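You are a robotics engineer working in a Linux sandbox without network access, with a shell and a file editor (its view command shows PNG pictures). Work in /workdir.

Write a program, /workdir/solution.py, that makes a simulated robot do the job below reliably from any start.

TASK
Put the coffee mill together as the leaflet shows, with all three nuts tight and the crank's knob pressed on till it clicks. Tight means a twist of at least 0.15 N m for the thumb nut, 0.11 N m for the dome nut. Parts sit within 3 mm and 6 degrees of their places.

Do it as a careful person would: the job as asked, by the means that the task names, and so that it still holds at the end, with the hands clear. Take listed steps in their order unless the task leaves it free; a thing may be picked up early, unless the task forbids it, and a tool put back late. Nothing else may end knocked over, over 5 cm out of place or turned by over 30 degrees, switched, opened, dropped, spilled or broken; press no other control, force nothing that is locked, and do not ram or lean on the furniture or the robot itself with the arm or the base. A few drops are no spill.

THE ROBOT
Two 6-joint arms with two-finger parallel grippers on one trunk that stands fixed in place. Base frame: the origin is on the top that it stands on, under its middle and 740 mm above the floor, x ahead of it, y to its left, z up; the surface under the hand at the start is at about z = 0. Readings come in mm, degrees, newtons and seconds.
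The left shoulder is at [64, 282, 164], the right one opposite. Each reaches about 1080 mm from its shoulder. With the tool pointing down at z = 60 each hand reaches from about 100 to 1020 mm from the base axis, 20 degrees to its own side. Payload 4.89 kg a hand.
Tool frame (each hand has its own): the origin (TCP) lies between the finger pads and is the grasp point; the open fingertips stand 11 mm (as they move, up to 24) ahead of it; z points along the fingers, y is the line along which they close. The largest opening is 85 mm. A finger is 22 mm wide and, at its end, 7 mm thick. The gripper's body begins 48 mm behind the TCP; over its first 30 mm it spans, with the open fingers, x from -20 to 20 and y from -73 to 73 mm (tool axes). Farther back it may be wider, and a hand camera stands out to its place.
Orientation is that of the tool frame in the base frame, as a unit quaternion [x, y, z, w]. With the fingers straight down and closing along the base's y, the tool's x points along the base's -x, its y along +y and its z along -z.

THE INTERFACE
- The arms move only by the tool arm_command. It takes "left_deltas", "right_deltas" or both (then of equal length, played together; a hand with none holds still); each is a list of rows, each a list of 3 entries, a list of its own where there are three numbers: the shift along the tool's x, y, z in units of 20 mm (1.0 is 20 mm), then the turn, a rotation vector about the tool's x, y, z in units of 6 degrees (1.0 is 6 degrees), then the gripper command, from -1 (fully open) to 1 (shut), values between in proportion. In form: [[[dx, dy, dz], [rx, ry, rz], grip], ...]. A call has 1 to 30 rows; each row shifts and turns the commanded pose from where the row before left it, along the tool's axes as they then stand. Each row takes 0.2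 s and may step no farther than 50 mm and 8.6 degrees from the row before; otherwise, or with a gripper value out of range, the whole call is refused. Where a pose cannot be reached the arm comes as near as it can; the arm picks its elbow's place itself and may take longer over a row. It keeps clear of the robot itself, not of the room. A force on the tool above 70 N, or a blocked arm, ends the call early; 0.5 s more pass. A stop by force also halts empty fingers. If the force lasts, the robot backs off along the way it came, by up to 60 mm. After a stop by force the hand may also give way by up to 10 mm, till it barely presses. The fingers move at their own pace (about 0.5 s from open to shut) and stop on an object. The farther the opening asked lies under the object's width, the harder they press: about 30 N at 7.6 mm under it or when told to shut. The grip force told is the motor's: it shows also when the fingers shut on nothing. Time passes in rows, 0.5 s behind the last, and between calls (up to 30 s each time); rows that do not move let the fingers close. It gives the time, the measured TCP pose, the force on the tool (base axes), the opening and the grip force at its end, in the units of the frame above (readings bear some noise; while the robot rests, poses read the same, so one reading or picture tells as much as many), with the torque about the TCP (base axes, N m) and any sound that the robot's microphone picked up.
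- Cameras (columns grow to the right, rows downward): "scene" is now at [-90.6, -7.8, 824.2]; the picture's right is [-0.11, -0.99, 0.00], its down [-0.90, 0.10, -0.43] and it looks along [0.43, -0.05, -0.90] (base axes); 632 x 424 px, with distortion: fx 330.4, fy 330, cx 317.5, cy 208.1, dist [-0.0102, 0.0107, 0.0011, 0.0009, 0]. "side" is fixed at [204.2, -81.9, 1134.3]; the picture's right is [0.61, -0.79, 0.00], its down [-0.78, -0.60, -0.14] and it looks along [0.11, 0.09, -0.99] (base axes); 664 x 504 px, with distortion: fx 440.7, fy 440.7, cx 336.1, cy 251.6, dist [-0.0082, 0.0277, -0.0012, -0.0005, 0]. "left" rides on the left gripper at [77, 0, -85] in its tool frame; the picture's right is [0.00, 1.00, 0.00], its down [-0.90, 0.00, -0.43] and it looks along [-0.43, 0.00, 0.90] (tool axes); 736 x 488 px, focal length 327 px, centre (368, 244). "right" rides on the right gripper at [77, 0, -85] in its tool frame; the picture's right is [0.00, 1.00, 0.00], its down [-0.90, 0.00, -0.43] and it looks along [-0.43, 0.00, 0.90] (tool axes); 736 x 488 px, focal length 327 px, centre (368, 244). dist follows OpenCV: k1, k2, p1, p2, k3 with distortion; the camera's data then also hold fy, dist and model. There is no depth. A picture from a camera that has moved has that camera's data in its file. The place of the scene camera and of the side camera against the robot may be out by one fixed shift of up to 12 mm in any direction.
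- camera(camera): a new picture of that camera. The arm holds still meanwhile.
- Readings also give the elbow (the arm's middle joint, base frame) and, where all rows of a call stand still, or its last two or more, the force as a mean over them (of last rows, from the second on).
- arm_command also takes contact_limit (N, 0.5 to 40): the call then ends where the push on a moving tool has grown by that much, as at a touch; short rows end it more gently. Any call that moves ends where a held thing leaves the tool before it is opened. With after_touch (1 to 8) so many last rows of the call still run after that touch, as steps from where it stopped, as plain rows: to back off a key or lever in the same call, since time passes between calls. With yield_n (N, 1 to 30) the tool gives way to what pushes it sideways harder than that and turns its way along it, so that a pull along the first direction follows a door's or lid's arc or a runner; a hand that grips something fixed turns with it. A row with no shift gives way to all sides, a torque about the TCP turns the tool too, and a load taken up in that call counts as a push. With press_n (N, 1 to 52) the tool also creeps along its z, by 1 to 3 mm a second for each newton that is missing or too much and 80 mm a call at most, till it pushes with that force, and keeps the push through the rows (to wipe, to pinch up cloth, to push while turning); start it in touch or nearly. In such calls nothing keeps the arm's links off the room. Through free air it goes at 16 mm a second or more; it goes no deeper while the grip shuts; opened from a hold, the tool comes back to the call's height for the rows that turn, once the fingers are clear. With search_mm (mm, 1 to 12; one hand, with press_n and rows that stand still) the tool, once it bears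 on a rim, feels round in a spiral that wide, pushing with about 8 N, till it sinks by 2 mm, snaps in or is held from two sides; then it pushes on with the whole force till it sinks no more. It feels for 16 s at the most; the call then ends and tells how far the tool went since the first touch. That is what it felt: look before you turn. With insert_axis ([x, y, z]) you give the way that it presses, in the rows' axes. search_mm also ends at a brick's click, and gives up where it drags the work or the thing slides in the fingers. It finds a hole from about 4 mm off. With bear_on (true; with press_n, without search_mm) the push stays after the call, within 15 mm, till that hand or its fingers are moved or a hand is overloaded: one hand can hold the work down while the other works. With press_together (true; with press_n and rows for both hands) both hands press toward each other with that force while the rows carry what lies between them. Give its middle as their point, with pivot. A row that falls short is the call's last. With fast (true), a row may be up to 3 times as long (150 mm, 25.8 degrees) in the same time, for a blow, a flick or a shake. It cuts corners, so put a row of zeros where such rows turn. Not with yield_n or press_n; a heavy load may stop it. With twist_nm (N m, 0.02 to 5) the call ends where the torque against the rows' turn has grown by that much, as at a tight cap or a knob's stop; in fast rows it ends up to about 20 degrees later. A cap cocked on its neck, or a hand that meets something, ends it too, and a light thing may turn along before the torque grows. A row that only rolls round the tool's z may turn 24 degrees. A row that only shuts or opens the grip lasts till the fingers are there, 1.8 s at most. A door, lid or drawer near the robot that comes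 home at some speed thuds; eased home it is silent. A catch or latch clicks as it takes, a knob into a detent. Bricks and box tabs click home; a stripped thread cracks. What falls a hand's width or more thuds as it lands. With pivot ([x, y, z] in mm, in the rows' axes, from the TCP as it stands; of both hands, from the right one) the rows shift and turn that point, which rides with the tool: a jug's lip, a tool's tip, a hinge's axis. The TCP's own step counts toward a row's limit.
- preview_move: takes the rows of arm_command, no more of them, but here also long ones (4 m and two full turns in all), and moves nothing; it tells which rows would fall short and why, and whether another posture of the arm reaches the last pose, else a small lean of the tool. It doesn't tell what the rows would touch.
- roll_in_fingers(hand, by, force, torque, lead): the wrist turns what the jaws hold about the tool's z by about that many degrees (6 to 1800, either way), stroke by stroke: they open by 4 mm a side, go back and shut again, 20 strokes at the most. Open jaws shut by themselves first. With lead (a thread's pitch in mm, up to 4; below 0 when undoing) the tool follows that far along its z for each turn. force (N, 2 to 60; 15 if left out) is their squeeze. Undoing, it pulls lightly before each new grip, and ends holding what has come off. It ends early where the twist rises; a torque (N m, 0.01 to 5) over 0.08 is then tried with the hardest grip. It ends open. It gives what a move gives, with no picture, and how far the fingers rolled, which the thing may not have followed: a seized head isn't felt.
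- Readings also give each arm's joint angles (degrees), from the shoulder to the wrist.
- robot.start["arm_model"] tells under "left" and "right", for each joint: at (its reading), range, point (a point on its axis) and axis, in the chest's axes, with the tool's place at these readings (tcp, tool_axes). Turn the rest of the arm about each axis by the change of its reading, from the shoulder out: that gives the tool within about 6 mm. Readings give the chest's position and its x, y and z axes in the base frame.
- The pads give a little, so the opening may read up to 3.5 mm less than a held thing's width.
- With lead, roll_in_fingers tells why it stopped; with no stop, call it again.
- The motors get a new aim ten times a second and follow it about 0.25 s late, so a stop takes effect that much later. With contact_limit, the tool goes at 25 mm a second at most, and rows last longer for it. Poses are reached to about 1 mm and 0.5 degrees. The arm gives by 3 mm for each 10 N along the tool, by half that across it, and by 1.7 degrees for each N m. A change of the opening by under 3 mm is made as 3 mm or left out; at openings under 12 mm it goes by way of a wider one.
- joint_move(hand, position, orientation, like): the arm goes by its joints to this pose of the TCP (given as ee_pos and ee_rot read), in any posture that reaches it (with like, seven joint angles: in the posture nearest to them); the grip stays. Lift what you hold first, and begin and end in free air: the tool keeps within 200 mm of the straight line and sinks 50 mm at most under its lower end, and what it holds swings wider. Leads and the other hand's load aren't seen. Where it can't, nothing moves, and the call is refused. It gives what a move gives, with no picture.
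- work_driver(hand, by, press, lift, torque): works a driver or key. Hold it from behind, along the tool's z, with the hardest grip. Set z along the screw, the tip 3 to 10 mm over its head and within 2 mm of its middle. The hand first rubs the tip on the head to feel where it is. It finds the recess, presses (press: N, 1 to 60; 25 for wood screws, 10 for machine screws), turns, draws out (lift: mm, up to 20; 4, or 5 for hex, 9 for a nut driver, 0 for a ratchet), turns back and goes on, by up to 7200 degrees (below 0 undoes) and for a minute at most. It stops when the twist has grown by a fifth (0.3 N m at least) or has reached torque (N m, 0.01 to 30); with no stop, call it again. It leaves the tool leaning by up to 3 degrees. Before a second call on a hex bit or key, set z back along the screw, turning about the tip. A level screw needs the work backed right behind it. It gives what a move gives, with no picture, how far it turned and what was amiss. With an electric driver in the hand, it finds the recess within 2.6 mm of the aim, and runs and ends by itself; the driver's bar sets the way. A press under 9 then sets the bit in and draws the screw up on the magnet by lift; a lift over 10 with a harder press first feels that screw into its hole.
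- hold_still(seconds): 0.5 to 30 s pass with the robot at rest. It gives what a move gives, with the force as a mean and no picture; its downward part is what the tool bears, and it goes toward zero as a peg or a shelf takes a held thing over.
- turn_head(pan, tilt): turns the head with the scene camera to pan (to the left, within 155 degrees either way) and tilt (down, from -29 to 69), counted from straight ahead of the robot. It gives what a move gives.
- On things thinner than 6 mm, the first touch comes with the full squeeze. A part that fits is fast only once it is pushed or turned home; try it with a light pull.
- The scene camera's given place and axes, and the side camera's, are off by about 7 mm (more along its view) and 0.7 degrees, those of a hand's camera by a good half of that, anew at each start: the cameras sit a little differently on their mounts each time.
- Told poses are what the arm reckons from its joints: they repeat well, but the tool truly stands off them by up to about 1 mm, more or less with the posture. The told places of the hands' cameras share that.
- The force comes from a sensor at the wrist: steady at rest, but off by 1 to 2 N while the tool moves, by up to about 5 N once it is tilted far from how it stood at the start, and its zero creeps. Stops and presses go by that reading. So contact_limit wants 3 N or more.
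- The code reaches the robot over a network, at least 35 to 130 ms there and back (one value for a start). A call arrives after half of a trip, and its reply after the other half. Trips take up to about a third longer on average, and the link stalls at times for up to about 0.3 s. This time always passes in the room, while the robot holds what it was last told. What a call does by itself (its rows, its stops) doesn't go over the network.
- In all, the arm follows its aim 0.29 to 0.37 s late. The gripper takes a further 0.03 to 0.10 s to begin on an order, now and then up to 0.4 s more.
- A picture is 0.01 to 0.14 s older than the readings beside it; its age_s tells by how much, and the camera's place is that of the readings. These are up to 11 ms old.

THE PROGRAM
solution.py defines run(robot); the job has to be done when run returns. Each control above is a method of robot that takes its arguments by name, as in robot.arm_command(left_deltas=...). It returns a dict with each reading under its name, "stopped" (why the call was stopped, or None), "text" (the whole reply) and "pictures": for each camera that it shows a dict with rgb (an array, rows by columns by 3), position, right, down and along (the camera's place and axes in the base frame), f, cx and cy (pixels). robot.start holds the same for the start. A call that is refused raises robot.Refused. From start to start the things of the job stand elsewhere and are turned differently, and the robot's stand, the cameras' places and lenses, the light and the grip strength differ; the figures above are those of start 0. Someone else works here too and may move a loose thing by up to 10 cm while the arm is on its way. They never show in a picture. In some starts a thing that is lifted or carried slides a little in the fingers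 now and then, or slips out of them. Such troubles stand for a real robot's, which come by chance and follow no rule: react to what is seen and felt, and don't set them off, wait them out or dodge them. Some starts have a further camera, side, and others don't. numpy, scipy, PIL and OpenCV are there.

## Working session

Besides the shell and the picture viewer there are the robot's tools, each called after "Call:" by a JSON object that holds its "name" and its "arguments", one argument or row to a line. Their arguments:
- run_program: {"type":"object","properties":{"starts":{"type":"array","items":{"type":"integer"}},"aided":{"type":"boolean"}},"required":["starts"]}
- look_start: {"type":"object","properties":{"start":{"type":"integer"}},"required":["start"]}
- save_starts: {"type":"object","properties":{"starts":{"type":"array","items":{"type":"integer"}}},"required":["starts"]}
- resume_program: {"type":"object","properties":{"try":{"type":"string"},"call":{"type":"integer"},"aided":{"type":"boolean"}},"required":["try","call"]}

Start 0 reads:
time_s: 0.0
left_ee_pos: [564.2, 299.8, 319.1]
left_ee_rot: [-0.003, 1.0, -0.001, 0.001]
left_contact_force: [0.0, 0.0, 0.0]
left_moment: [0.0, 0.0, 0.0]
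left_finger_gap: 85.3
left_grasp_force: 0.1
left_joint angles: [-1.6, 1.3, 0.0, 92.8, 94.2, 89.9, -1.3]
left_elbow: [70.1, 413.0, 589.0]
right_ee_pos: [523.8, -200.6, 373.1]
right_ee_rot: [0.0, 1.0, 0.0, 0.0]
right_contact_force: [0.0, 0.0, 0.0]
right_moment: [0.0, 0.0, 0.0]
right_finger_gap: 85.3
right_grasp_force: 0.0
right_joint angles: [10.2, 0.6, 0.0, 85.6, 86.2, 90.0, 10.1]
right_elbow: [63.2, -412.0, 588.9]
chest position: [-0.1, -0.1, 164.1]
chest axes: [[1.0, 0.0, 0.0], [0.0, 1.0, 0.0], [0.0, 0.0, 1.0]]
head pan, tilt: [-6.4, 64.6]
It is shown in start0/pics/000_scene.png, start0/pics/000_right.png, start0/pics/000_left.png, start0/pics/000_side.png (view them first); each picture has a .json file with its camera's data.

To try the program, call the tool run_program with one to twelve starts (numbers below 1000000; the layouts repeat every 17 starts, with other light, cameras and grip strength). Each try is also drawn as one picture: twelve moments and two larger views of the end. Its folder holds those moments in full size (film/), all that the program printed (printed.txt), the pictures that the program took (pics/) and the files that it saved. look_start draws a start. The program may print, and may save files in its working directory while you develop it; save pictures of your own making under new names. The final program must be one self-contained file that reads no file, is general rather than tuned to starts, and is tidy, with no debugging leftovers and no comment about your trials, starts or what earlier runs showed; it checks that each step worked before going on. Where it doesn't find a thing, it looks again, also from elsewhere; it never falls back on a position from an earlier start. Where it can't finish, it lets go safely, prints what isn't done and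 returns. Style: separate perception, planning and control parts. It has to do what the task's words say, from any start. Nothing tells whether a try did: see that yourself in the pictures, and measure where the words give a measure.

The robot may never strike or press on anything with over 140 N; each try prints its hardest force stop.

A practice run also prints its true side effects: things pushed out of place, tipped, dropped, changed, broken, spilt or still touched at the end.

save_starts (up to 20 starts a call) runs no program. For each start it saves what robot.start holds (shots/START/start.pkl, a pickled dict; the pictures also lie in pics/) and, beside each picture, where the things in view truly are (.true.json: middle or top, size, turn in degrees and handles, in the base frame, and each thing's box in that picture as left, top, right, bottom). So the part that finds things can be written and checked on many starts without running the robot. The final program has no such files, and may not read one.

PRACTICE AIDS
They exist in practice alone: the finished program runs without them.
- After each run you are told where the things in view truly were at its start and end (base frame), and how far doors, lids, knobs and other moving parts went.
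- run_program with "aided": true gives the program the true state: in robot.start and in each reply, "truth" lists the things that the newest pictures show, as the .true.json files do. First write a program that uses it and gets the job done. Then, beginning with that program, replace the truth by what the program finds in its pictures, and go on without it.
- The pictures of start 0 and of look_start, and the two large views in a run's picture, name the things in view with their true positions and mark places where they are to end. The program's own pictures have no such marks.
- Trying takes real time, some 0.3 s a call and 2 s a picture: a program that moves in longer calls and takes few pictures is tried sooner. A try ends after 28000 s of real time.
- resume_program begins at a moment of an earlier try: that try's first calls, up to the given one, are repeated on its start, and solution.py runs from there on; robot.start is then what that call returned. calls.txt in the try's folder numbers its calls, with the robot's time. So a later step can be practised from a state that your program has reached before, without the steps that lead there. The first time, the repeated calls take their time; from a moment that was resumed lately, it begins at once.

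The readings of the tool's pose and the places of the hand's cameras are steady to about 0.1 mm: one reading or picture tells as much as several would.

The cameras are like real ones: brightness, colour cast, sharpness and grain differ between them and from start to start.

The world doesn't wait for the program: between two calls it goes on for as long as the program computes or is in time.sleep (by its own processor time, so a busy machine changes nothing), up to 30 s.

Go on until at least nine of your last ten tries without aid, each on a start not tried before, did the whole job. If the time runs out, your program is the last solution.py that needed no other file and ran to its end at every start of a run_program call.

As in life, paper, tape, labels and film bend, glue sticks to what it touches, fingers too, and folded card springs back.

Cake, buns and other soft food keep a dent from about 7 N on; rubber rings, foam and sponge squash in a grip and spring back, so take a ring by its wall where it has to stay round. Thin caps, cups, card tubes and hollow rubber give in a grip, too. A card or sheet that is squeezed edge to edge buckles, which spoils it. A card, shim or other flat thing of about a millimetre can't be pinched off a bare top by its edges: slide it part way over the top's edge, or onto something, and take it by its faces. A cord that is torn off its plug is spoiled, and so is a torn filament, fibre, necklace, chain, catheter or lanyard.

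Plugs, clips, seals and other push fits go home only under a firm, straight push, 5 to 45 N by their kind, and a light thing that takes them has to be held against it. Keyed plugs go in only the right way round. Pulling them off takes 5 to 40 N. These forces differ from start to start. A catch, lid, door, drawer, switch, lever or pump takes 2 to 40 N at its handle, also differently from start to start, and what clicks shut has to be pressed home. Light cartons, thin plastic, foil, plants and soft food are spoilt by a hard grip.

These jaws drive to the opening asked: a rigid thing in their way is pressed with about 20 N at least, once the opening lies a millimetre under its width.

```bash
cd /workdir; ls -laR . | head -60; nproc; free -g; python3 -c "import numpy, scipy, cv2, PIL; print(numpy.__version__, scipy.__version__, cv2.__version__, PIL.__version__)"; python3 --version; pip list 2>/dev/null
```

```text
.:
total 16
drwxr-xr-x  4 agent agent 4096 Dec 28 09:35 .
drwxr-xr-x 22 root  root  4096 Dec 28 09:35 ..
drwxr-xr-x  2 agent agent 4096 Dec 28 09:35 pics
drwxr-xr-x  3 agent agent 4096 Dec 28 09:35 start0

./pics:
total 8
drwxr-xr-x 2 agent agent 4096 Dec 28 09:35 .
drwxr-xr-x 4 agent agent 4096 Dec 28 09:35 ..

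./start0:
total 12
drwxr-xr-x 3 agent agent 4096 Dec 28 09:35 .
drwxr-xr-x 4 agent agent 4096 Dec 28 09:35 ..
drwxr-xr-x 2 agent agent 4096 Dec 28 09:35 pics

./start0/pics:
total 1756
drwxr-xr-x 2 agent agent   4096 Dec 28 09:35 .
drwxr-xr-x 3 agent agent   4096 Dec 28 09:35 ..
-rw-r--r-- 1 agent agent    193 Jan  1  1970 000_left.json
-rw-r--r-- 1 agent agent 516163 Jan  1  1970 000_left.png
-rw-r--r-- 1 agent agent    193 Jan  1  1970 000_right.json
-rw-r--r-- 1 agent agent 383061 Jan  1  1970 000_right.png
-rw-r--r-- 1 agent agent    272 Jan  1  1970 000_scene.json
-rw-r--r-- 1 agent agent 358697 Jan  1  1970 000_scene.png
-rw-r--r-- 1 agent agent    276 Jan  1  1970 000_side.json
-rw-r--r-- 1 agent agent 507336 Jan  1  1970 000_side.png
2
               total        used        free      shared  buff/cache   available
Mem:               3           0           3           0           0           3
Swap:              0           0           0
2.3.5 1.16.1 4.12.0 12.3.0
Python 3.13.15
```

View /workdir/start0/pics/000_scene.png

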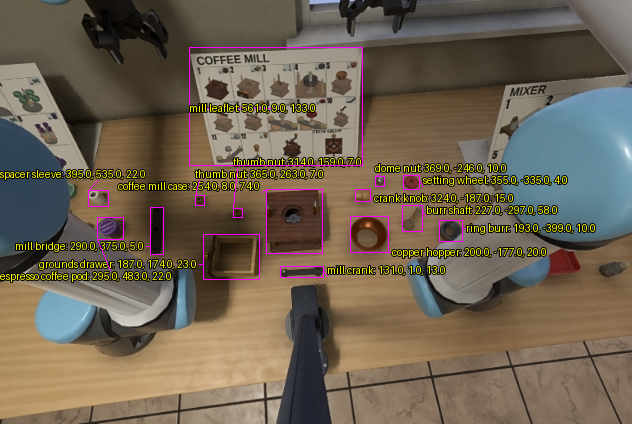

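View /workdir/start0/pics/000_right.png

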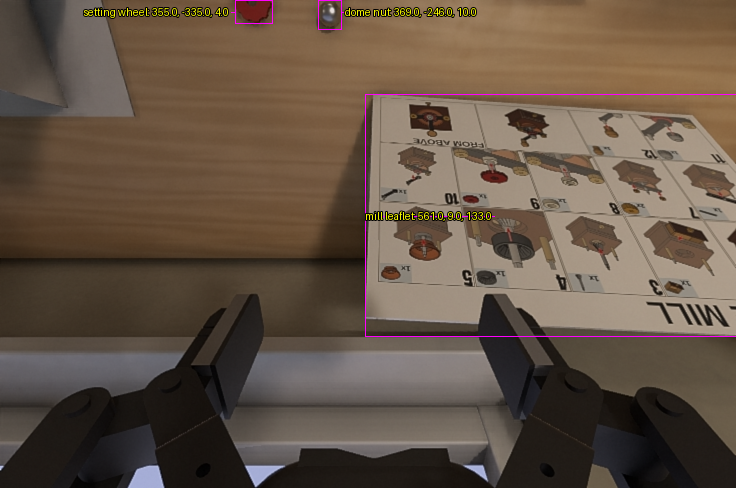

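View /workdir/start0/pics/000_left.png

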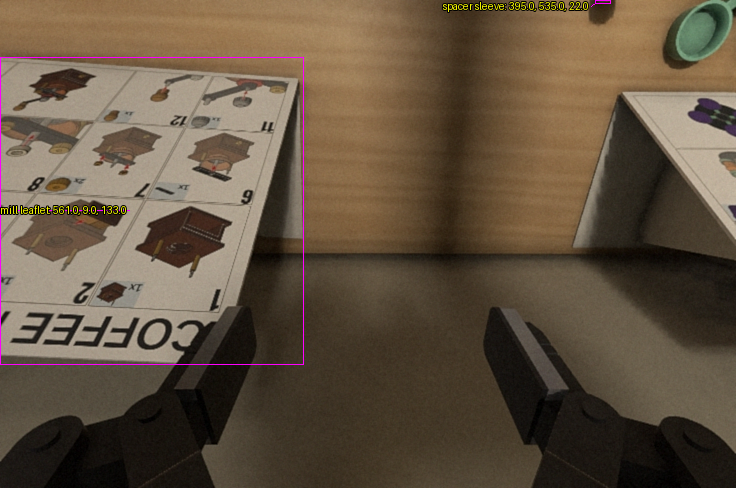

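View /workdir/start0/pics/000_side.png

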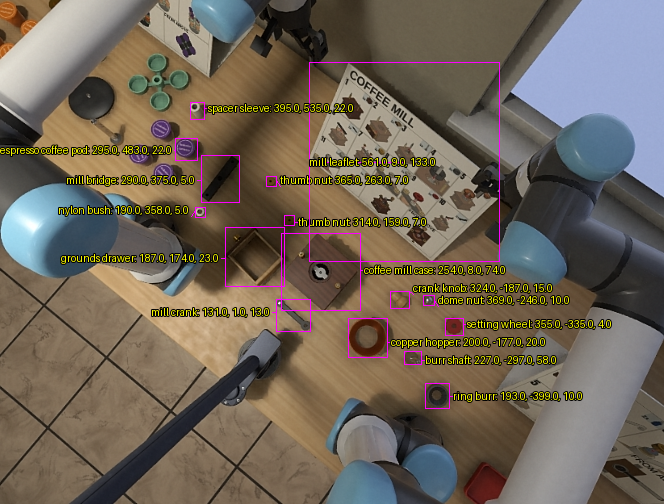

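Call:
{"name": "save_starts", "arguments": {
  "starts": [0,1,2,3,4,5,6,7,8,9,10,11,12,13,14,15,16]
}}

```text
shots/0: start.pkl, pics/000_scene.true.json, pics/000_right.true.json, pics/000_left.true.json, pics/000_side.true.json
shots/1: start.pkl, pics/000_scene.true.json, pics/000_right.true.json, pics/000_left.true.json, pics/000_side.true.json
shots/2: start.pkl, pics/000_scene.true.json, pics/000_right.true.json, pics/000_left.true.json, pics/000_side.true.json
shots/3: start.pkl, pics/000_scene.true.json, pics/000_right.true.json, pics/000_left.true.json, pics/000_side.true.json
shots/4: start.pkl, pics/000_scene.true.json, pics/000_right.true.json, pics/000_left.true.json, pics/000_side.true.json
shots/5: start.pkl, pics/000_scene.true.json, pics/000_right.true.json, pics/000_left.true.json, pics/000_side.true.json
shots/6: start.pkl, pics/000_scene.true.json, pics/000_right.true.json, pics/000_left.true.json, pics/000_side.true.json
shots/7: start.pkl, pics/000_scene.true.json, pics/000_right.true.json, pics/000_left.true.json, pics/000_side.true.json
shots/8: start.pkl, pics/000_scene.true.json, pics/000_right.true.json, pics/000_left.true.json, pics/000_side.true.json
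shots/9: start.pkl, pics/000_scene.true.json, pics/000_right.true.json, pics/000_left.true.json, pics/000_side.true.json
shots/10: start.pkl, pics/000_scene.true.json, pics/000_right.true.json, pics/000_left.true.json, pics/000_side.true.json
shots/11: start.pkl, pics/000_scene.true.json, pics/000_right.true.json, pics/000_left.true.json, pics/000_side.true.json
shots/12: start.pkl, pics/000_scene.true.json, pics/000_right.true.json, pics/000_left.true.json, pics/000_side.true.json
shots/13: start.pkl, pics/000_scene.true.json, pics/000_right.true.json, pics/000_left.true.json, pics/000_side.true.json
shots/14: start.pkl, pics/000_scene.true.json, pics/000_right.true.json, pics/000_left.true.json, pics/000_side.true.json
shots/15: start.pkl, pics/000_scene.true.json, pics/000_right.true.json, pics/000_left.true.json, pics/000_side.true.json
shots/16: start.pkl, pics/000_scene.true.json, pics/000_right.true.json, pics/000_left.true.json, pics/000_side.true.json
```

```bash
cd /workdir; cat start0/pics/*.json; ls -R shots | head -40
```

```text
{"position": [487.6, 300.2, 403.9], "right": [-0.0033, 1.0, -0.0006], "down": [0.9023, 0.0033, 0.4309], "along": [0.4309, 0.0008, -0.9023], "f": 327.2, "cx": 368.0, "cy": 244.0, "age_s": 0.043}{"position": [447.5, -200.6, 458.5], "right": [0.0016, 1.0, 0.0011], "down": [0.9029, -0.0018, 0.4299], "along": [0.4299, 0.0003, -0.9029], "f": 327.2, "cx": 368.0, "cy": 244.0, "age_s": 0.018}{"position": [-90.6, -7.8, 824.2], "right": [-0.111, -0.9938, 0.0], "down": [-0.8977, 0.1003, -0.4291], "along": [0.4264, -0.0476, -0.9033], "f": 330.4, "cx": 317.5, "cy": 208.1, "fy": 330.0, "dist": [-0.0102, 0.0107, 0.0011, 0.0009, 0], "model": "radial", "age_s": 0.032}{"position": [204.2, -81.9, 1134.3], "right": [0.6109, -0.7917, 0.0], "down": [-0.7837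, -0.6047, -0.1422], "along": [0.1125, 0.0868, -0.9898], "f": 440.7, "cx": 336.1, "cy": 251.6, "fy": 440.7, "dist": [-0.0082, 0.0277, -0.0012, -0.0005, 0], "model": "radial", "age_s": 0.061}shots:
0
1
10
11
12
13
14
15
16
2
3
4
5
6
7
8
9

shots/0:
pics
start.pkl

shots/0/pics:
000_left.json
000_left.png
000_left.true.json
000_right.json
000_right.png
000_right.true.json
000_scene.json
000_scene.png
000_scene.true.json
000_side.json
000_side.png
000_side.true.json

shots/1:
pics
start.pkl
```

```bash
cd /workdir; cat shots/0/pics/000_side.true.json; echo; python3 -c "
import pickle
d=pickle.load(open('shots/0/start.pkl','rb'))
for k,v in d.items():
    if k=='pictures':
        for c,p in v.items(): print(c,{a:(b.shape if a=='rgb' else b) for a,b in p.items()})
    else: print(k,v)
"
```

```text
{"time_s": 0.0, "things": [{"name": "coffee mill case", "centre": [254.0, 8.0, 74.0], "size": [132.0, 132.0, 148.0], "yaw": -93.0, "tilt": 0, "foot_top_z": [0.0, 148.0], "box": [281, 233, 360, 310]}, {"name": "grounds drawer", "centre": [187.0, 174.0, 23.0], "size": [104.0, 132.0, 45.0], "yaw": 173.0, "tilt": 0, "foot_top_z": [0.0, 45.0], "box": [225, 227, 284, 286]}, {"name": "burr shaft", "centre": [227.0, -297.0, 58.0], "size": [34.0, 34.0, 117.0], "yaw": -33.0, "tilt": 0, "foot_top_z": [0.0, 117.0], "box": [404, 351, 421, 364]}, {"name": "ring burr", "centre": [193.0, -399.0, 10.0], "size": [54.0, 54.0, 20.0], "yaw": -124.0, "tilt": 0, "foot_top_z": [0.0, 20.0], "box": [425, 383, 449, 408]}, {"name": "copper hopper", "centre": [200.0, -177.0, 20.0], "size": [94.0, 92.0, 40.0], "yaw": -120.0, "tilt": 0, "foot_top_z": [0.0, 40.0], "box": [348, 318, 387, 357]}, {"name": "mill bridge", "centre": [290.0, 375.0, 5.0], "size": [134.0, 24.0, 9.0], "yaw": -177.0, "tilt": 0, "foot_top_z":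 [0.0, 9.0], "box": [201, 155, 239, 202]}, {"name": "nylon bush", "centre": [190.0, 358.0, 5.0], "size": [24.0, 24.0, 9.0], "yaw": 119.0, "tilt": 0, "foot_top_z": [0.0, 9.0], "box": [195, 207, 205, 217]}, {"name": "setting wheel", "centre": [355.0, -335.0, 4.0], "size": [42.0, 40.0, 8.0], "yaw": -175.0, "tilt": 0, "foot_top_z": [0.0, 8.0], "box": [445, 318, 463, 335]}, {"name": "mill crank", "centre": [131.0, 1.0, 13.0], "size": [107.0, 24.0, 26.0], "yaw": 87.0, "tilt": 0, "foot_top_z": [0.0, 26.0], "box": [276, 299, 310, 331]}, {"name": "thumb nut", "centre": [365.0, 263.0, 7.0], "size": [24.0, 24.0, 14.0], "yaw": -144.0, "tilt": 0, "foot_top_z": [0.0, 14.0], "box": [266, 176, 276, 186]}, {"name": "thumb nut", "centre": [314.0, 159.0, 7.0], "size": [24.0, 24.0, 14.0], "yaw": -19.0, "tilt": 0, "foot_top_z": [0.0, 14.0], "box": [284, 215, 294, 225]}, {"name": "dome nut", "centre": [369.0, -246.0, 10.0], "size": [26.0, 26.0, 20.0], "yaw": 171.0, "tilt": 0, "foot_top_z": [0.0, 20.0], "box": [423, 295, 434, 305]}, {"name": "crank knob", "centre": [324.0, -187.0, 15.0], "size": [32.0, 32.0, 42.0], "yaw": 84.0, "tilt": 80, "foot_top_z": [-4.0, 34.0], "box": [390, 291, 409, 308]}, {"name": "mill leaflet", "centre": [561.0, 9.0, 133.0], "size": [420.0, 193.0, 265.0], "yaw": -93.0, "tilt": 0, "foot_top_z": [0.0, 265.0], "box": [309, 62, 499, 261]}, {"name": "spacer sleeve", "centre": [395.0, 535.0, 22.0], "size": [26.0, 26.0, 44.0], "yaw": 90.0, "tilt": 0, "foot_top_z": [0.0, 44.0], "box": [190, 102, 204, 119]}, {"name": "espresso coffee pod", "centre": [295.0, 483.0, 22.0], "size": [49.0, 48.0, 44.0], "yaw": -64.0, "tilt": 0, "foot_top_z": [0.0, 44.0], "box": [175, 138, 197, 160]}]}
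stopped None
text time_s: 0.0
left_ee_pos: [564.2, 299.8, 319.1]
left_ee_rot: [-0.003, 1.0, -0.001, 0.001]
left_contact_force: [0.0, 0.0, 0.0]
left_moment: [0.0, 0.0, 0.0]
left_finger_gap: 85.3
left_grasp_force: 0.1
left_joint angles: [-1.6, 1.3, 0.0, 92.8, 94.2, 89.9, -1.3]
left_elbow: [70.1, 413.0, 589.0]
right_ee_pos: [523.8, -200.6, 373.1]
right_ee_rot: [0.0, 1.0, 0.0, 0.0]
right_contact_force: [0.0, 0.0, 0.0]
right_moment: [0.0, 0.0, 0.0]
right_finger_gap: 85.3
right_grasp_force: 0.0
right_joint angles: [10.2, 0.6, 0.0, 85.6, 86.2, 90.0, 10.1]
right_elbow: [63.2, -412.0, 588.9]
chest position: [-0.1, -0.1, 164.1]
chest axes: [[1.0, 0.0, 0.0], [0.0, 1.0, 0.0], [0.0, 0.0, 1.0]]
head pan, tilt: [-6.4, 64.6]
time_s 0.0
left_ee_pos [564.2, 299.8, 319.1]
left_ee_rot [-0.003, 1.0, -0.001, 0.001]
left_contact_force [0.0, 0.0, 0.0]
left_moment [0.0, 0.0, 0.0]
left_finger_gap 85.3
left_grasp_force 0.1
left_joint angles [-1.6, 1.3, 0.0, 92.8, 94.2, 89.9, -1.3]
left_elbow [70.1, 413.0, 589.0]
right_ee_pos [523.8, -200.6, 373.1]
right_ee_rot [0.0, 1.0, 0.0, 0.0]
right_contact_force [0.0, 0.0, 0.0]
right_moment [0.0, 0.0, 0.0]
right_finger_gap 85.3
right_grasp_force 0.0
right_joint angles [10.2, 0.6, 0.0, 85.6, 86.2, 90.0, 10.1]
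right_elbow [63.2, -412.0, 588.9]
chest position [-0.1, -0.1, 164.1]
chest axes [[1.0, 0.0, 0.0], [0.0, 1.0, 0.0], [0.0, 0.0, 1.0]]
head pan, tilt [-6.4, 64.6]
scene {'position': array([-90.6,  -7.8, 824.2]), 'right': array([-0.111 , -0.9938,  0.    ]), 'down': array([-0.8977,  0.1003, -0.4291]), 'along': array([ 0.4264, -0.0476, -0.9033]), 'f': 330.4, 'cx': 317.5, 'cy': 208.1, 'fy': 330.0, 'dist': array([-0.0102,  0.0107,  0.0011,  0.0009,  0.    ]), 'model': 'radial', 'age_s': 0.032, 'rgb': (424, 632, 3)}
right {'position': array([ 447.5, -200.6,  458.5]), 'right': array([0.0016, 1.    , 0.0011]), 'down': array([ 0.9029, -0.0018,  0.4299]), 'along': array([ 4.299e-01,  3.000e-04, -9.029e-01]), 'f': 327.2, 'cx': 368.0, 'cy': 244.0, 'age_s': 0.018, 'rgb': (488, 736, 3)}
left {'position': array([487.6, 300.2, 403.9]), 'right': array([-3.3e-03,  1.0e+00, -6.0e-04]), 'down': array([0.9023, 0.0033, 0.4309]), 'along': array([ 4.309e-01,  8.000e-04, -9.023e-01]), 'f': 327.2, 'cx': 368.0, 'cy': 244.0, 'age_s': 0.043, 'rgb': (488, 736, 3)}
side {'position': array([ 204.2,  -81.9, 1134.3]), 'right': array([ 0.6109, -0.7917,  0.    ]), 'down': array([-0.7837, -0.6047, -0.1422]), 'along': array([ 0.1125,  0.0868, -0.9898]), 'f': 440.7, 'cx': 336.1, 'cy': 251.6, 'fy': 440.7, 'dist': array([-0.0082,  0.0277, -0.0012, -0.0005,  0.    ]), 'model': 'radial', 'age_s': 0.061, 'rgb': (504, 664, 3)}
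arm_model {'left': {'at': [-1.62, 1.28, 0.0, 92.83, 94.17, 89.89, -1.35], 'range': [[-170.0, 170.0], [-95.0, 112.0], [0.0, 0.0], [2.0, 164.0], [-66.0, 273.0], [-170.0, 170.0], [-175.0, 175.0]], 'point': [[60.0, 420.0, 0.0], [63.9, 282.1, 0.0], [63.9, 282.1, 0.0], [69.7, 413.3, 424.9], [460.5, 424.3, 396.8], [464.1, 297.4, 396.8], [564.2, 300.0, 296.9]], 'axis': [[0.0, 0.0, -1.0], [-0.0283, 0.9996, 0.0], [0.0, 0.0, 0.0], [-0.0283, 0.9996, 0.0], [0.0283, -0.9996, 0.0], [0.9996, 0.0283, 0.001], [-0.001, 0.0019, 1.0]], 'slides': [False, False, False, False, False, False, False], 'tcp': [564.3, 299.7, 154.9], 'tool_axes': [[-1.0, -0.0047, -0.001], [-0.0047, 1.0, -0.0019], [0.001, -0.0019, -1.0]]}, 'right': {'at': [10.16, 0.57, 0.0, 85.6, 86.16, 89.99, 10.15], 'range': [[-170.0, 170.0], [-95.0, 112.0], [0.0, 0.0], [2.0, 164.0], [-66.0, 273.0], [-170.0, 170.0], [-175.0, 175.0]], 'point': [[60.0, -420.0, 0.0], [35.6, -284.2, 0.0], [35.6, -284.2, 0.0], [62.9, -412.4, 425.0], [447.9, -343.4, 451.2], [425.5, -218.3, 451.2], [523.9, -200.7, 351.2]], 'axis': [[0.0, 0.0, 1.0], [-0.1764, 0.9843, 0.0], [0.0, 0.0, 0.0], [-0.1764, 0.9843, 0.0], [0.1764, -0.9843, 0.0], [-0.9843, -0.1764, 0.0002], [-0.0002, 0.0001, -1.0]], 'slides': [False, False, False, False, False, False, False], 'tcp': [523.9, -200.7, 209.2], 'tool_axes': [[-1.0, -0.0002, 0.0002], [-0.0002, 1.0, 0.0001], [-0.0002, 0.0001, -1.0]]}}
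```

View /workdir/shots/0/pics/000_scene.png

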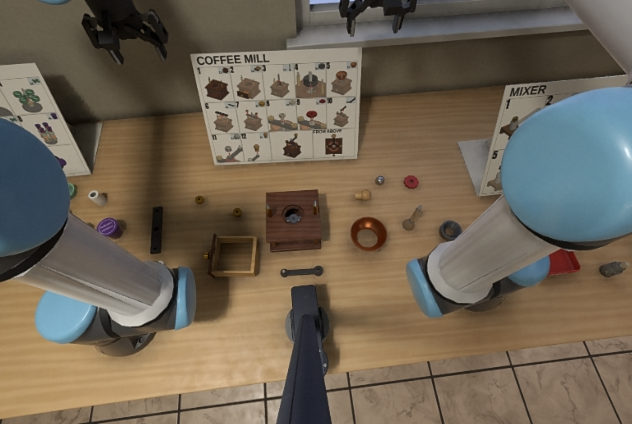

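```bash
cd /workdir; mkdir -p v; cat > tools_mont.py <<'E'
import sys
from PIL import Image
def mont(paths,cols,out,scale=1.0):
    ims=[Image.open(p).convert('RGB') for p in paths]
    w=int(max(i.width for i in ims)*scale);h=int(max(i.height for i in ims)*scale)
    rows=(len(ims)+cols-1)//cols
    M=Image.new('RGB',(w*cols,h*rows))
    for k,i in enumerate(ims):
        M.paste(i.resize((int(i.width*scale),int(i.height*scale)),Image.LANCZOS),((k%cols)*w,(k//cols)*h))
    M.save(out)
if __name__=='__main__':
    mont(sys.argv[4:],int(sys.argv[2]),sys.argv[1],float(sys.argv[3]))
E
python3 tools_mont.py v/a.png 3 1 shots/{1,2,3,4,5,6,7,8,9}/pics/000_scene.png
python3 tools_mont.py v/b.png 3 1 shots/{10,11,12,13,14,15,16}/pics/000_scene.png
python3 - <<'E'
import json,glob
for s in range(17):
    T={}
    for f in glob.glob(f'shots/{s}/pics/*.true.json'):
        for t in json.load(open(f))['things']:
            T[(t['name'],tuple(t['centre']))]=t
    print('---',s)
    print('; '.join(f"{t['name']} {[int(x) for x in t['centre']]} y{int(t['yaw'])} t{t['tilt']}" for k,t in sorted(T.items())))
E
```

```text
--- 0
burr shaft [227, -297, 58] y-33 t0; coffee mill case [254, 8, 74] y-93 t0; copper hopper [200, -177, 20] y-120 t0; crank knob [324, -187, 15] y84 t80; dome nut [369, -246, 10] y171 t0; espresso coffee pod [295, 483, 22] y-64 t0; grounds drawer [187, 174, 23] y173 t0; mill bridge [290, 375, 5] y-177 t0; mill crank [131, 1, 13] y87 t0; mill leaflet [561, 9, 133] y-93 t0; nylon bush [190, 358, 5] y119 t0; ring burr [193, -399, 10] y-124 t0; setting wheel [355, -335, 4] y-175 t0; spacer sleeve [395, 535, 22] y90 t0; thumb nut [314, 159, 7] y-19 t0; thumb nut [365, 263, 7] y-144 t0
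--- 1
burr shaft [329, -273, 58] y61 t0; coffee mill case [333, -72, 74] y-97 t0; copper hopper [524, -351, 20] y-133 t0; crank knob [322, -354, 15] y-60 t80; dome nut [219, -198, 10] y-88 t0; grounds drawer [374, 89, 23] y87 t0; mill bridge [252, 116, 5] y-85 t0; mill crank [125, 178, 13] y-52 t0; mill leaflet [623, -26, 133] y-88 t0; nylon bush [451, -12, 5] y54 t0; ring burr [150, 50, 10] y44 t0; setting wheel [208, -305, 4] y-131 t0; thumb nut [304, 254, 7] y-147 t0; thumb nut [439, 193, 7] y86 t0
--- 2
burr shaft [309, -155, 58] y-165 t0; coffee mill case [412, -80, 74] y-1 t0; copper hopper [435, -337, 20] y90 t0; crank knob [351, -244, 15] y84 t80; dome nut [147, -190, 10] y40 t0; grounds drawer [198, 64, 23] y-91 t0; mill bridge [348, 159, 5] y76 t0; mill crank [455, 246, 13] y106 t0; mill leaflet [618, -22, 133] y-87 t0; nylon bush [92, 264, 5] y-50 t0; ring burr [574, -364, 10] y-31 t0; setting wheel [228, -307, 4] y133 t0; tap leaflet [434, -770, 133] y-90 t0; thumb nut [207, -40, 7] y-8 t0; thumb nut [305, 352, 7] y164 t0
--- 3
burr shaft [87, -37, 58] y-69 t0; carousel leaflet [636, 840, 133] y-90 t0; coffee mill case [346, 45, 74] y-99 t0; copper hopper [435, -94, 20] y-91 t0; crank knob [186, -221, 15] y17 t80; dome nut [457, -181, 10] y-179 t0; grounds drawer [192, 4, 23] y178 t0; mill bridge [426, 444, 5] y3 t0; mill crank [168, 252, 13] y173 t0; mill leaflet [623, 61, 133] y-88 t0; nylon bush [202, 153, 5] y-90 t0; ring burr [418, 175, 10] y-77 t0; setting wheel [335, -199, 4] y146 t0; spacer sleeve [445, 585, 22] y90 t0; thumb nut [300, 209, 7] y30 t0; thumb nut [377, 382, 7] y9 t0
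--- 4
burr shaft [179, -291, 58] y180 t0; coffee mill case [238, -101, 74] y112 t0; copper hopper [420, -223, 20] y-83 t0; crank knob [346, -494, 15] y37 t80; dome nut [394, -23, 10] y7 t0; grounds drawer [219, 95, 23] y47 t0; mill bridge [480, -42, 5] y82 t0; mill crank [409, 257, 13] y8 t0; mill leaflet [627, -124, 133] y-90 t0; nylon bush [429, 200, 5] y142 t0; ring burr [492, -488, 10] y178 t0; setting wheel [388, -415, 4] y124 t0; thumb nut [206, 284, 7] y17 t0; thumb nut [485, 119, 7] y73 t0
--- 5
burr shaft [399, -381, 58] y-173 t0; coffee mill case [346, -7, 74] y57 t0; copper hopper [386, -177, 20] y-77 t0; crank knob [478, -320, 15] y117 t80; dome nut [224, -160, 10] y116 t0; grounds drawer [81, 187, 23] y47 t0; mill bridge [496, 263, 5] y63 t0; mill crank [321, 233, 13] y74 t0; mill leaflet [619, -90, 133] y-90 t0; nylon bush [374, 123, 5] y12 t0; ring burr [234, -341, 10] y-92 t0; setting wheel [198, -75, 4] y-136 t0; thumb nut [223, 10, 7] y89 t0; thumb nut [472, 49, 7] y27 t0
--- 6
burr shaft [465, -112, 58] y-128 t0; coffee mill case [405, 19, 74] y-75 t0; copper hopper [100, -198, 20] y-132 t0; crank knob [442, -326, 15] y-3 t80; dome nut [278, -127, 10] y102 t0; espresso coffee pod [345, 483, 22] y-64 t0; grounds drawer [169, 89, 23] y-85 t0; mill bridge [485, 332, 5] y-31 t0; mill crank [429, 181, 13] y-96 t0; mill leaflet [616, 48, 133] y-89 t0; nylon bush [226, 264, 5] y-117 t0; ring burr [538, -253, 10] y-91 t0; setting wheel [163, -13, 4] y-104 t0; spacer sleeve [445, 535, 22] y90 t0; thumb nut [211, 402, 7] y88 t0; thumb nut [328, 148, 7] y-72 t0
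--- 7
burr shaft [194, -274, 10] y94 t96; coffee mill case [259, -37, 74] y-81 t0; copper hopper [219, 137, 20] y-171 t0; crank knob [394, -93, 15] y5 t80; dome nut [184, -229, 10] y-141 t0; grounds drawer [462, 380, 23] y65 t0; mill bridge [422, 197, 5] y-95 t0; mill crank [229, 286, 13] y120 t0; mill leaflet [562, 34, 133] y-90 t0; nylon bush [305, 95, 5] y106 t0; ring burr [118, -32, 10] y-25 t0; setting wheel [268, -306, 4] y-108 t0; spacer sleeve [395, 535, 22] y90 t0; thumb nut [28, 91, 7] y107 t0; thumb nut [265, 390, 7] y-38 t0
--- 8
burr shaft [188, -138, 58] y-114 t0; coffee mill case [321, -197, 74] y-38 t0; copper hopper [214, -440, 20] y61 t0; crank knob [439, -410, 15] y136 t80; dome nut [298, 62, 10] y133 t0; grounds drawer [279, 180, 23] y172 t0; mill bridge [317, 288, 5] y-5 t0; mill crank [91, 205, 13] y122 t0; mill leaflet [553, -58, 133] y-96 t0; nylon bush [167, 108, 5] y12 t0; ring burr [118, -282, 10] y62 t0; setting wheel [94, -121, 4] y-67 t0; tap leaflet [384, -770, 133] y-90 t0; thumb nut [315, -11, 7] y-12 t0; thumb nut [375, 203, 7] y-4 t0
--- 9
burr shaft [205, 22, 58] y46 t0; coffee mill case [326, -39, 74] y90 t0; copper hopper [415, -206, 20] y145 t0; crank knob [383, -411, 15] y-89 t80; dome nut [145, -258, 10] y-165 t0; grounds drawer [322, 106, 23] y-85 t0; mill bridge [498, 339, 5] y-4 t0; mill crank [448, 1, 13] y117 t0; mill leaflet [611, 2, 133] y-93 t0; nylon bush [188, 108, 5] y59 t0; ring burr [288, -220, 10] y172 t0; setting wheel [186, -327, 4] y-143 t0; thumb nut [390, 207, 7] y-119 t0; thumb nut [400, 269, 7] y-143 t0
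--- 10
burr shaft [249, -245, 58] y87 t0; coffee mill case [168, -68, 74] y-2 t0; copper hopper [387, -12, 20] y100 t0; crank knob [387, -406, 15] y-174 t80; dome nut [483, -49, 10] y-20 t0; grounds drawer [157, 144, 23] y38 t0; mill bridge [447, 211, 5] y94 t0; mill crank [209, 310, 13] y-48 t0; mill leaflet [624, -44, 133] y-89 t0; nylon bush [396, 95, 5] y-79 t0; ring burr [315, -289, 10] y7 t0; tap leaflet [434, -770, 133] y-90 t0; thumb nut [334, 155, 7] y16 t0; thumb nut [528, 244, 7] y-11 t0
--- 11
burr shaft [357, -201, 58] y-57 t0; coffee mill case [330, -40, 74] y-90 t0; copper hopper [470, -302, 20] y116 t0; crank knob [280, -181, 15] y-129 t80; dome nut [184, -224, 10] y-153 t0; espresso coffee pod [345, 433, 22] y-64 t0; grounds drawer [271, 123, 23] y171 t0; mill bridge [439, 320, 5] y-106 t0; mill crank [107, 234, 13] y-130 t0; mill leaflet [588, -8, 133] y-91 t0; nylon bush [314, 369, 5] y-102 t0; ring burr [221, -425, 10] y-44 t0; setting wheel [343, -296, 4] y-81 t0; spacer sleeve [445, 485, 22] y90 t0; thumb nut [208, -78, 7] y28 t0; thumb nut [246, 311, 7] y23 t0
--- 12
burr shaft [201, -10, 58] y26 t0; coffee mill case [418, -52, 74] y101 t0; copper hopper [559, -248, 20] y-6 t0; crank knob [363, -209, 15] y4 t80; dome nut [305, -101, 10] y87 t0; grounds drawer [328, 241, 23] y176 t0; mill bridge [394, 86, 5] y15 t0; mill crank [273, 430, 13] y64 t0; mill leaflet [630, 56, 133] y-90 t0; nylon bush [436, 190, 5] y75 t0; ring burr [165, -122, 10] y-107 t0; setting wheel [263, -181, 4] y-99 t0; thumb nut [197, 170, 7] y-170 t0; thumb nut [542, 338, 7] y-26 t0
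--- 13
burr shaft [135, -109, 58] y-37 t0; coffee mill case [264, -35, 74] y92 t0; copper hopper [443, -103, 20] y-87 t0; crank knob [337, -175, 15] y0 t80; dome nut [394, -291, 10] y159 t0; grounds drawer [334, 109, 23] y-93 t0; mill bridge [395, 289, 5] y165 t0; mill crank [106, 252, 13] y156 t0; mill leaflet [614, 26, 133] y-89 t0; nylon bush [154, 172, 5] y18 t0; ring burr [465, -393, 10] y-6 t0; setting wheel [326, -241, 4] y-92 t0; thumb nut [371, 204, 7] y45 t0; thumb nut [413, 1, 7] y-5 t0
--- 14
burr shaft [400, -136, 58] y42 t0; coffee mill case [274, 35, 74] y6 t0; copper hopper [532, -378, 20] y-23 t0; crank knob [219, -262, 15] y17 t80; dome nut [414, -218, 10] y96 t0; espresso coffee pod [345, 483, 22] y-64 t0; grounds drawer [333, 229, 23] y104 t0; mill bridge [515, 275, 5] y170 t0; mill crank [435, 91, 13] y82 t0; mill leaflet [632, -20, 133] y-90 t0; nylon bush [490, 194, 5] y73 t0; ring burr [136, -13, 10] y-62 t0; setting wheel [344, -327, 4] y69 t0; spacer sleeve [445, 535, 22] y90 t0; thumb nut [145, 261, 7] y-55 t0; thumb nut [225, 155, 7] y-15 t0
--- 15
burr shaft [115, -9, 58] y-10 t0; coffee mill case [265, -157, 74] y-94 t0; copper hopper [395, -310, 20] y-165 t0; dome nut [64, -215, 10] y87 t0; grounds drawer [241, 191, 23] y-91 t0; mill bridge [374, 365, 5] y15 t0; mill crank [223, 356, 13] y-47 t0; mill leaflet [572, 11, 133] y-87 t0; nylon bush [117, 146, 5] y-52 t0; ring burr [275, 22, 10] y119 t0; setting wheel [183, 27, 4] y-63 t0; tap leaflet [384, -720, 133] y-90 t0; thumb nut [349, 92, 7] y28 t0; thumb nut [398, 104, 7] y-143 t0
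--- 16
burr shaft [456, 1, 58] y-65 t0; coffee mill case [259, -27, 74] y84 t0; copper hopper [409, -165, 20] y159 t0; crank knob [517, -347, 15] y46 t80; dome nut [180, -235, 10] y85 t0; grounds drawer [224, 290, 23] y104 t0; mill bridge [368, 13, 5] y-98 t0; mill crank [311, 117, 13] y83 t0; mill leaflet [622, 21, 133] y-89 t0; nylon bush [136, 71, 5] y-170 t0; ring burr [282, -216, 10] y75 t0; setting wheel [280, -404, 4] y-128 t0; tap leaflet [434, -770, 133] y-90 t0; thumb nut [281, -139, 7] y-90 t0; thumb nut [381, 254, 7] y-75 t0
```

View /workdir/v/a.png

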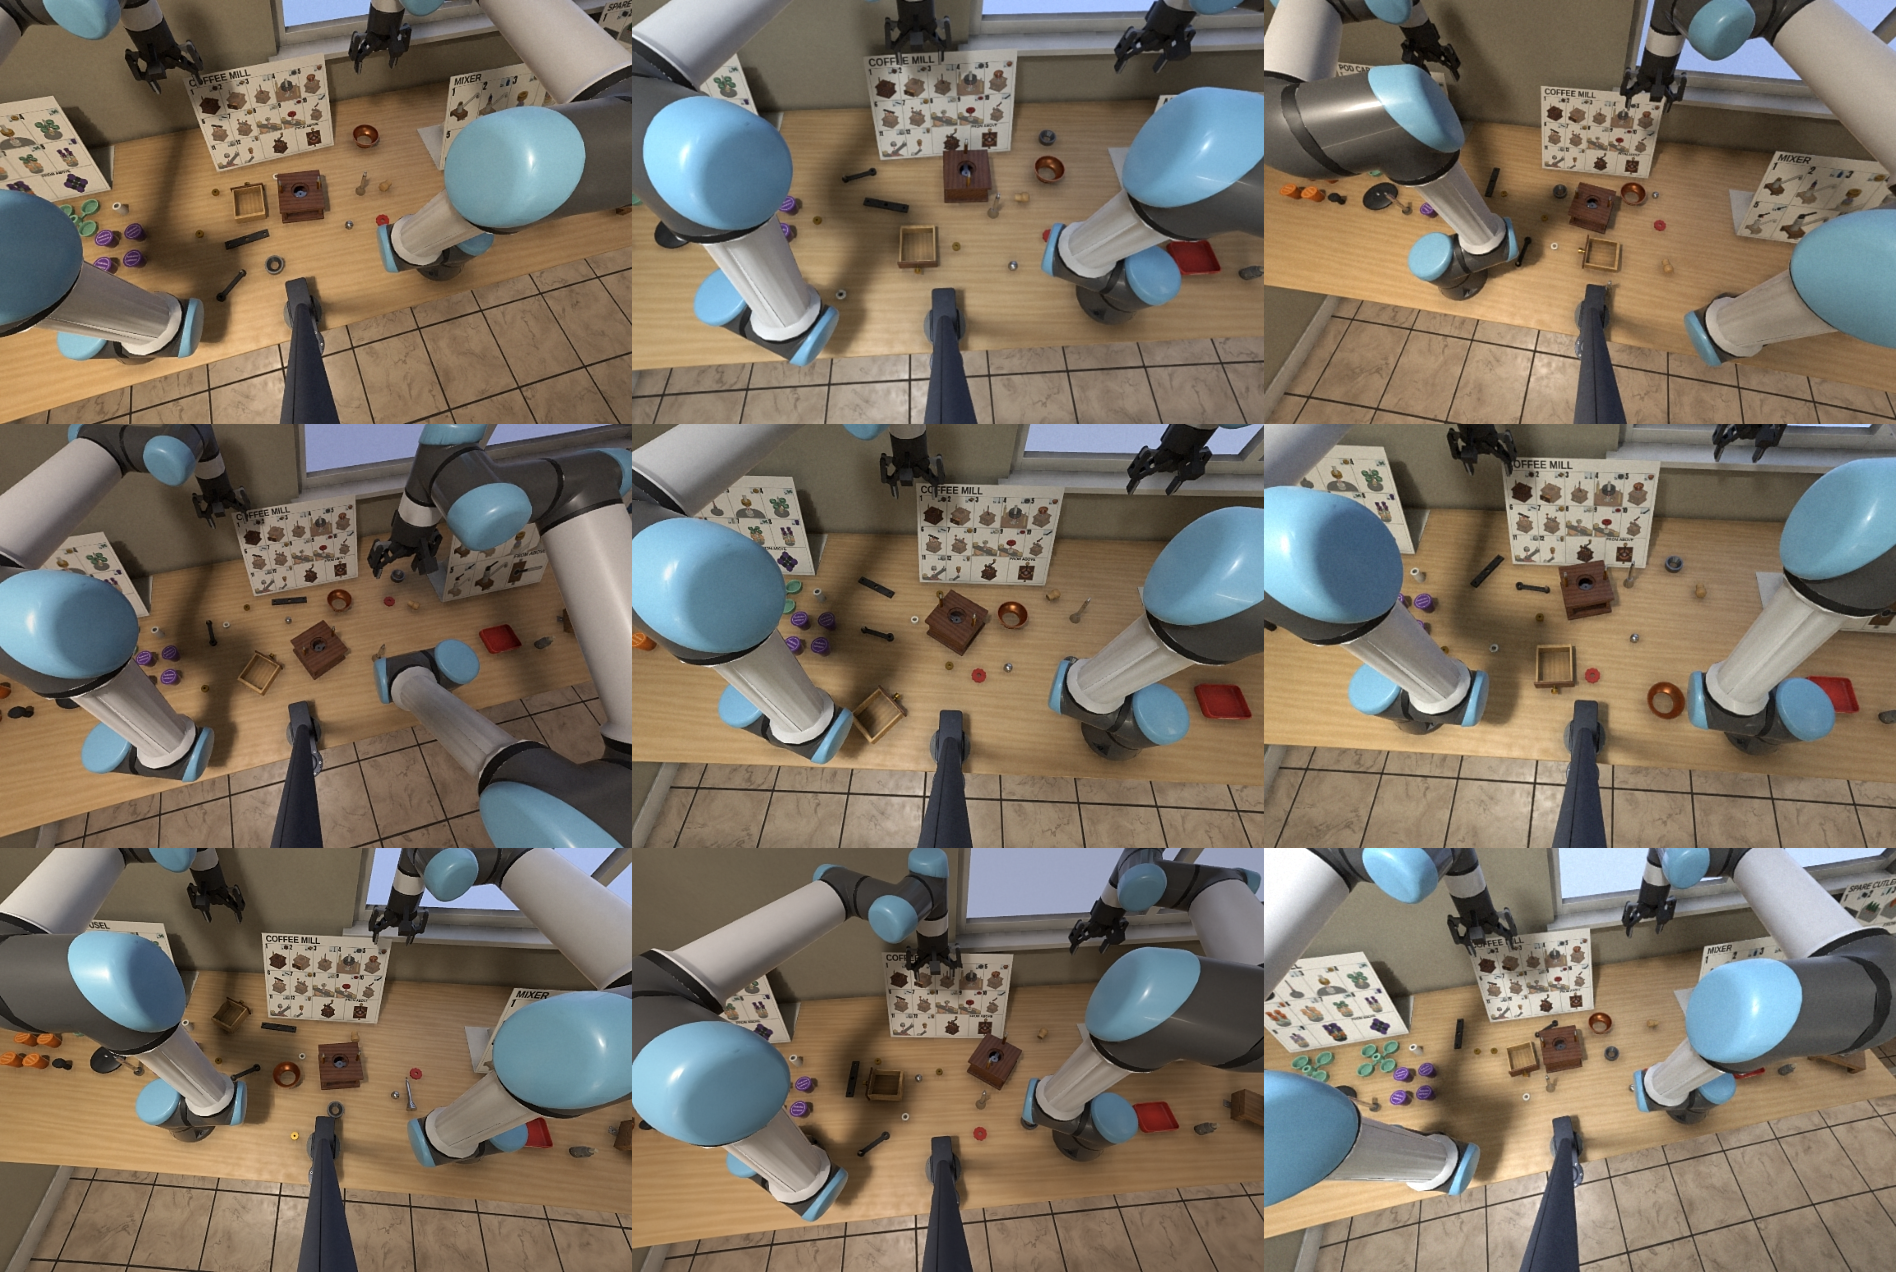

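```bash
cd /workdir; python3 - <<'E'
import pickle, numpy as np
for s in range(17):
    d=pickle.load(open(f'shots/{s}/start.pkl','rb'))
    m=d['arm_model']
    print(s,d['chest position'],m['left']['point'][0],m['right']['point'][0],d['left_ee_pos'],d['right_ee_pos'],d['left_ee_rot'],d['head pan, tilt'],list(d['pictures']), d['pictures']['left']['f'],d['pictures']['left']['rgb'].shape, d['pictures']['scene']['position'],d['pictures']['scene']['f'], d['pictures'].get('side',{}).get('position'), 'dist' in d['pictures']['left'])
E
```

```text
0 [-0.1, -0.1, 164.1] [60.0, 420.0, 0.0] [60.0, -420.0, 0.0] [564.2, 299.8, 319.1] [523.8, -200.6, 373.1] [-0.003, 1.0, -0.001, 0.001] [-6.4, 64.6] ['scene', 'right', 'left', 'side'] 327.2 (488, 736, 3) [-90.6  -7.8 824.2] 330.4 [ 204.2  -81.9 1134.3] False
1 [0.0, -0.1, 164.0] [60.0, 420.0, 0.0] [60.0, -420.0, 0.0] [535.4, 167.2, 352.2] [504.4, -323.6, 333.2] [0.0, 1.0, 0.0, 0.001] [-14.3, 63.3] ['scene', 'right', 'left', 'side'] 327.2 (488, 736, 3) [-90.3 -17.8 825.9] 287.5 [  46.1 -186.9 1114. ] False
2 [0.0, -0.3, 163.9] [60.0, 420.0, 0.0] [60.0, -420.0, 0.0] [560.1, 33.3, 331.1] [517.2, -478.1, 327.7] [0.0, 1.0, 0.001, 0.0] [-2.5, 63.9] ['scene', 'right', 'left', 'side'] 327.2 (488, 736, 3) [-89.1  -3.2 825.1] 313.8 [ 174.  -116.8 1174.4] False
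3 [0.1, 0.1, 163.8] [60.0, 420.0, 0.0] [60.0, -420.0, 0.0] [568.9, 546.7, 342.3] [470.7, -67.3, 383.3] [0.002, 1.0, 0.0, 0.0] [9.0, 61.0] ['scene', 'right', 'left', 'side'] 327.2 (488, 736, 3) [-85.6  11.7 828.8] 258.4 [ -74.8 -100.9 1431.4] False
4 [-0.0, -0.0, 164.0] [60.0, 420.0, 0.0] [60.0, -420.0, 0.0] [593.3, 87.7, 303.9] [258.3, -289.1, 367.7] [0.0, 1.0, 0.0, 0.0] [-12.9, 62.6] ['scene', 'right', 'left', 'side'] 327.2 (488, 736, 3) [-89.  -16.2 826.6] 256.4 [ 414.   -26.9 1128.3] False
5 [-0.2, 0.0, 164.0] [60.0, 420.0, 0.0] [60.0, -420.0, 0.0] [551.1, 106.2, 325.3] [555.6, -457.1, 348.3] [0.0, 1.0, 0.0, 0.0] [1.9, 62.6] ['scene', 'right', 'left', 'side'] 327.2 (488, 736, 3) [-87.2   2.4 826.6] 299.1 [-117.3  152.8 1409.5] False
6 [-0.0, 0.1, 163.9] [60.0, 420.0, 0.0] [60.0, -420.0, 0.0] [578.2, 263.6, 295.9] [651.9, -338.1, 301.4] [-0.001, 1.0, 0.0, 0.001] [3.3, 65.3] ['scene', 'right', 'left', 'side'] 327.2 (488, 736, 3) [-91.4   3.9 823.3] 314.9 [ -15.1  -57.8 1080.6] False
7 [0.1, 0.2, 164.0] [60.0, 420.0, 0.0] [60.0, -420.0, 0.0] [595.1, 343.7, 326.5] [538.2, -156.1, 322.6] [0.0, 1.0, 0.0, 0.0] [4.6, 63.8] ['scene', 'right', 'left', 'side'] 327.2 (488, 736, 3) [-89.2   5.7 825.2] 255.6 [ -98.3  -35.5 1039. ] False
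8 [-0.1, -0.0, 164.0] [60.0, 420.0, 0.0] [60.0, -420.0, 0.0] [474.0, -16.4, 298.9] [544.9, -486.8, 301.6] [0.0, 1.0, 0.001, -0.002] [-4.7, 60.6] ['scene', 'right', 'left', 'side'] 327.2 (488, 736, 3) [-84.4  -6.4 829.4] 263.5 [ 257.1   23.6 1145.1] False
9 [0.2, 0.1, 163.9] [60.0, 420.0, 0.0] [60.0, -420.0, 0.0] [465.8, 92.0, 386.2] [524.6, -348.9, 325.9] [-0.001, 1.0, 0.0, 0.0] [-12.8, 63.8] ['scene', 'right', 'left', 'side'] 327.2 (488, 736, 3) [-90.7 -15.9 825.2] 246.4 [ -61.   115.7 1079. ] False
10 [0.0, 0.1, 164.1] [60.0, 420.0, 0.0] [60.0, -420.0, 0.0] [472.3, 50.1, 387.3] [608.3, -478.5, 328.4] [0.0, 1.0, 0.0, 0.001] [-6.0, 62.4] ['scene', 'right', 'left', 'side'] 327.2 (488, 736, 3) [-87.2  -7.7 827. ] 263.2 [  -4.8  144.  1128.5] False
11 [0.0, -0.0, 164.1] [60.0, 420.0, 0.0] [60.0, -420.0, 0.0] [587.0, 191.5, 283.6] [615.5, -195.0, 302.5] [0.0, 1.0, 0.0, 0.0] [-8.2, 65.9] ['scene', 'right', 'left', 'side'] 327.2 (488, 736, 3) [-92.8  -9.7 822.6] 295.0 [ 268.2   87.8 1125.9] False
12 [0.1, 0.0, 164.1] [60.0, 420.0, 0.0] [60.0, -420.0, 0.0] [528.1, 189.3, 379.9] [571.2, -248.8, 314.7] [-0.001, 1.0, 0.0, -0.001] [13.5, 63.1] ['scene', 'right', 'left', 'side'] 327.2 (488, 736, 3) [-89.9  16.9 826. ] 337.6 [ -27.1   29.9 1131.5] False
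13 [0.1, 0.1, 164.0] [60.0, 420.0, 0.0] [60.0, -420.0, 0.0] [538.2, 156.2, 332.6] [509.7, -343.9, 297.7] [0.0, 1.0, 0.0, 0.0] [-6.8, 66.2] ['scene', 'right', 'left', 'side'] 327.2 (488, 736, 3) [-93.1  -8.  822.3] 296.3 [ -47.6 -100.2 1083.1] False
14 [-0.1, -0.0, 164.2] [60.0, 420.0, 0.0] [60.0, -420.0, 0.0] [483.6, 284.2, 357.7] [542.2, -145.6, 326.1] [0.0, 1.0, 0.0, -0.001] [-5.8, 60.7] ['scene', 'right', 'left', 'side'] 327.2 (488, 736, 3) [-84.7  -7.7 829.1] 301.5 [  60.4  176.5 1116.4] False
15 [-0.1, -0.1, 163.9] [60.0, 420.0, 0.0] [60.0, -420.0, 0.0] [554.1, 86.9, 370.6] [526.5, -515.0, 291.4] [-0.001, 1.0, 0.0, 0.001] [-5.2, 65.4] ['scene', 'right', 'left', 'side'] 327.2 (488, 736, 3) [-91.7  -6.3 823.2] 293.6 [ -49.6 -139.4 1156.3] False
16 [0.0, -0.1, 164.0] [60.0, 420.0, 0.0] [60.0, -420.0, 0.0] [560.9, 25.8, 317.4] [497.4, -454.0, 353.9] [-0.001, 1.0, 0.0, 0.0] [7.9, 64.1] ['scene', 'right', 'left', 'side'] 327.2 (488, 736, 3) [-90.1   9.6 824.8] 261.6 [ 294.9 -169.1 1132.9] False
```

Call:
{"name": "look_start", "arguments": {
  "start": 7
}}

```text
time_s: 0.0
left_ee_pos: [595.1, 343.7, 326.5]
left_ee_rot: [0.0, 1.0, 0.0, 0.0]
left_contact_force: [0.0, 0.0, 0.0]
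left_moment: [0.0, 0.0, 0.0]
left_finger_gap: 85.2
left_grasp_force: 0.0
left_joint angles: [-6.2, 4.3, 0.0, 88.5, 92.9, 90.0, -6.2]
left_elbow: [93.1, 417.1, 588.0]
right_ee_pos: [538.2, -156.1, 322.6]
right_ee_rot: [0.0, 1.0, 0.0, -0.001]
right_contact_force: [0.0, 0.0, 0.0]
right_moment: [0.0, 0.0, 0.0]
right_finger_gap: 85.2
right_grasp_force: 0.1
right_joint angles: [14.7, 5.2, 0.0, 88.2, 93.3, 90.0, 14.7]
right_elbow: [95.0, -404.0, 586.9]
chest position: [0.1, 0.2, 164.0]
chest axes: [[1.0, 0.0, 0.0], [0.0, 1.0, 0.0], [0.0, 0.0, 1.0]]
head pan, tilt: [4.6, 63.8]
pictures: runs/002_start7/pics/000_scene.png, runs/002_start7/pics/000_right.png, runs/002_start7/pics/000_left.png, runs/002_start7/pics/000_side.png
```

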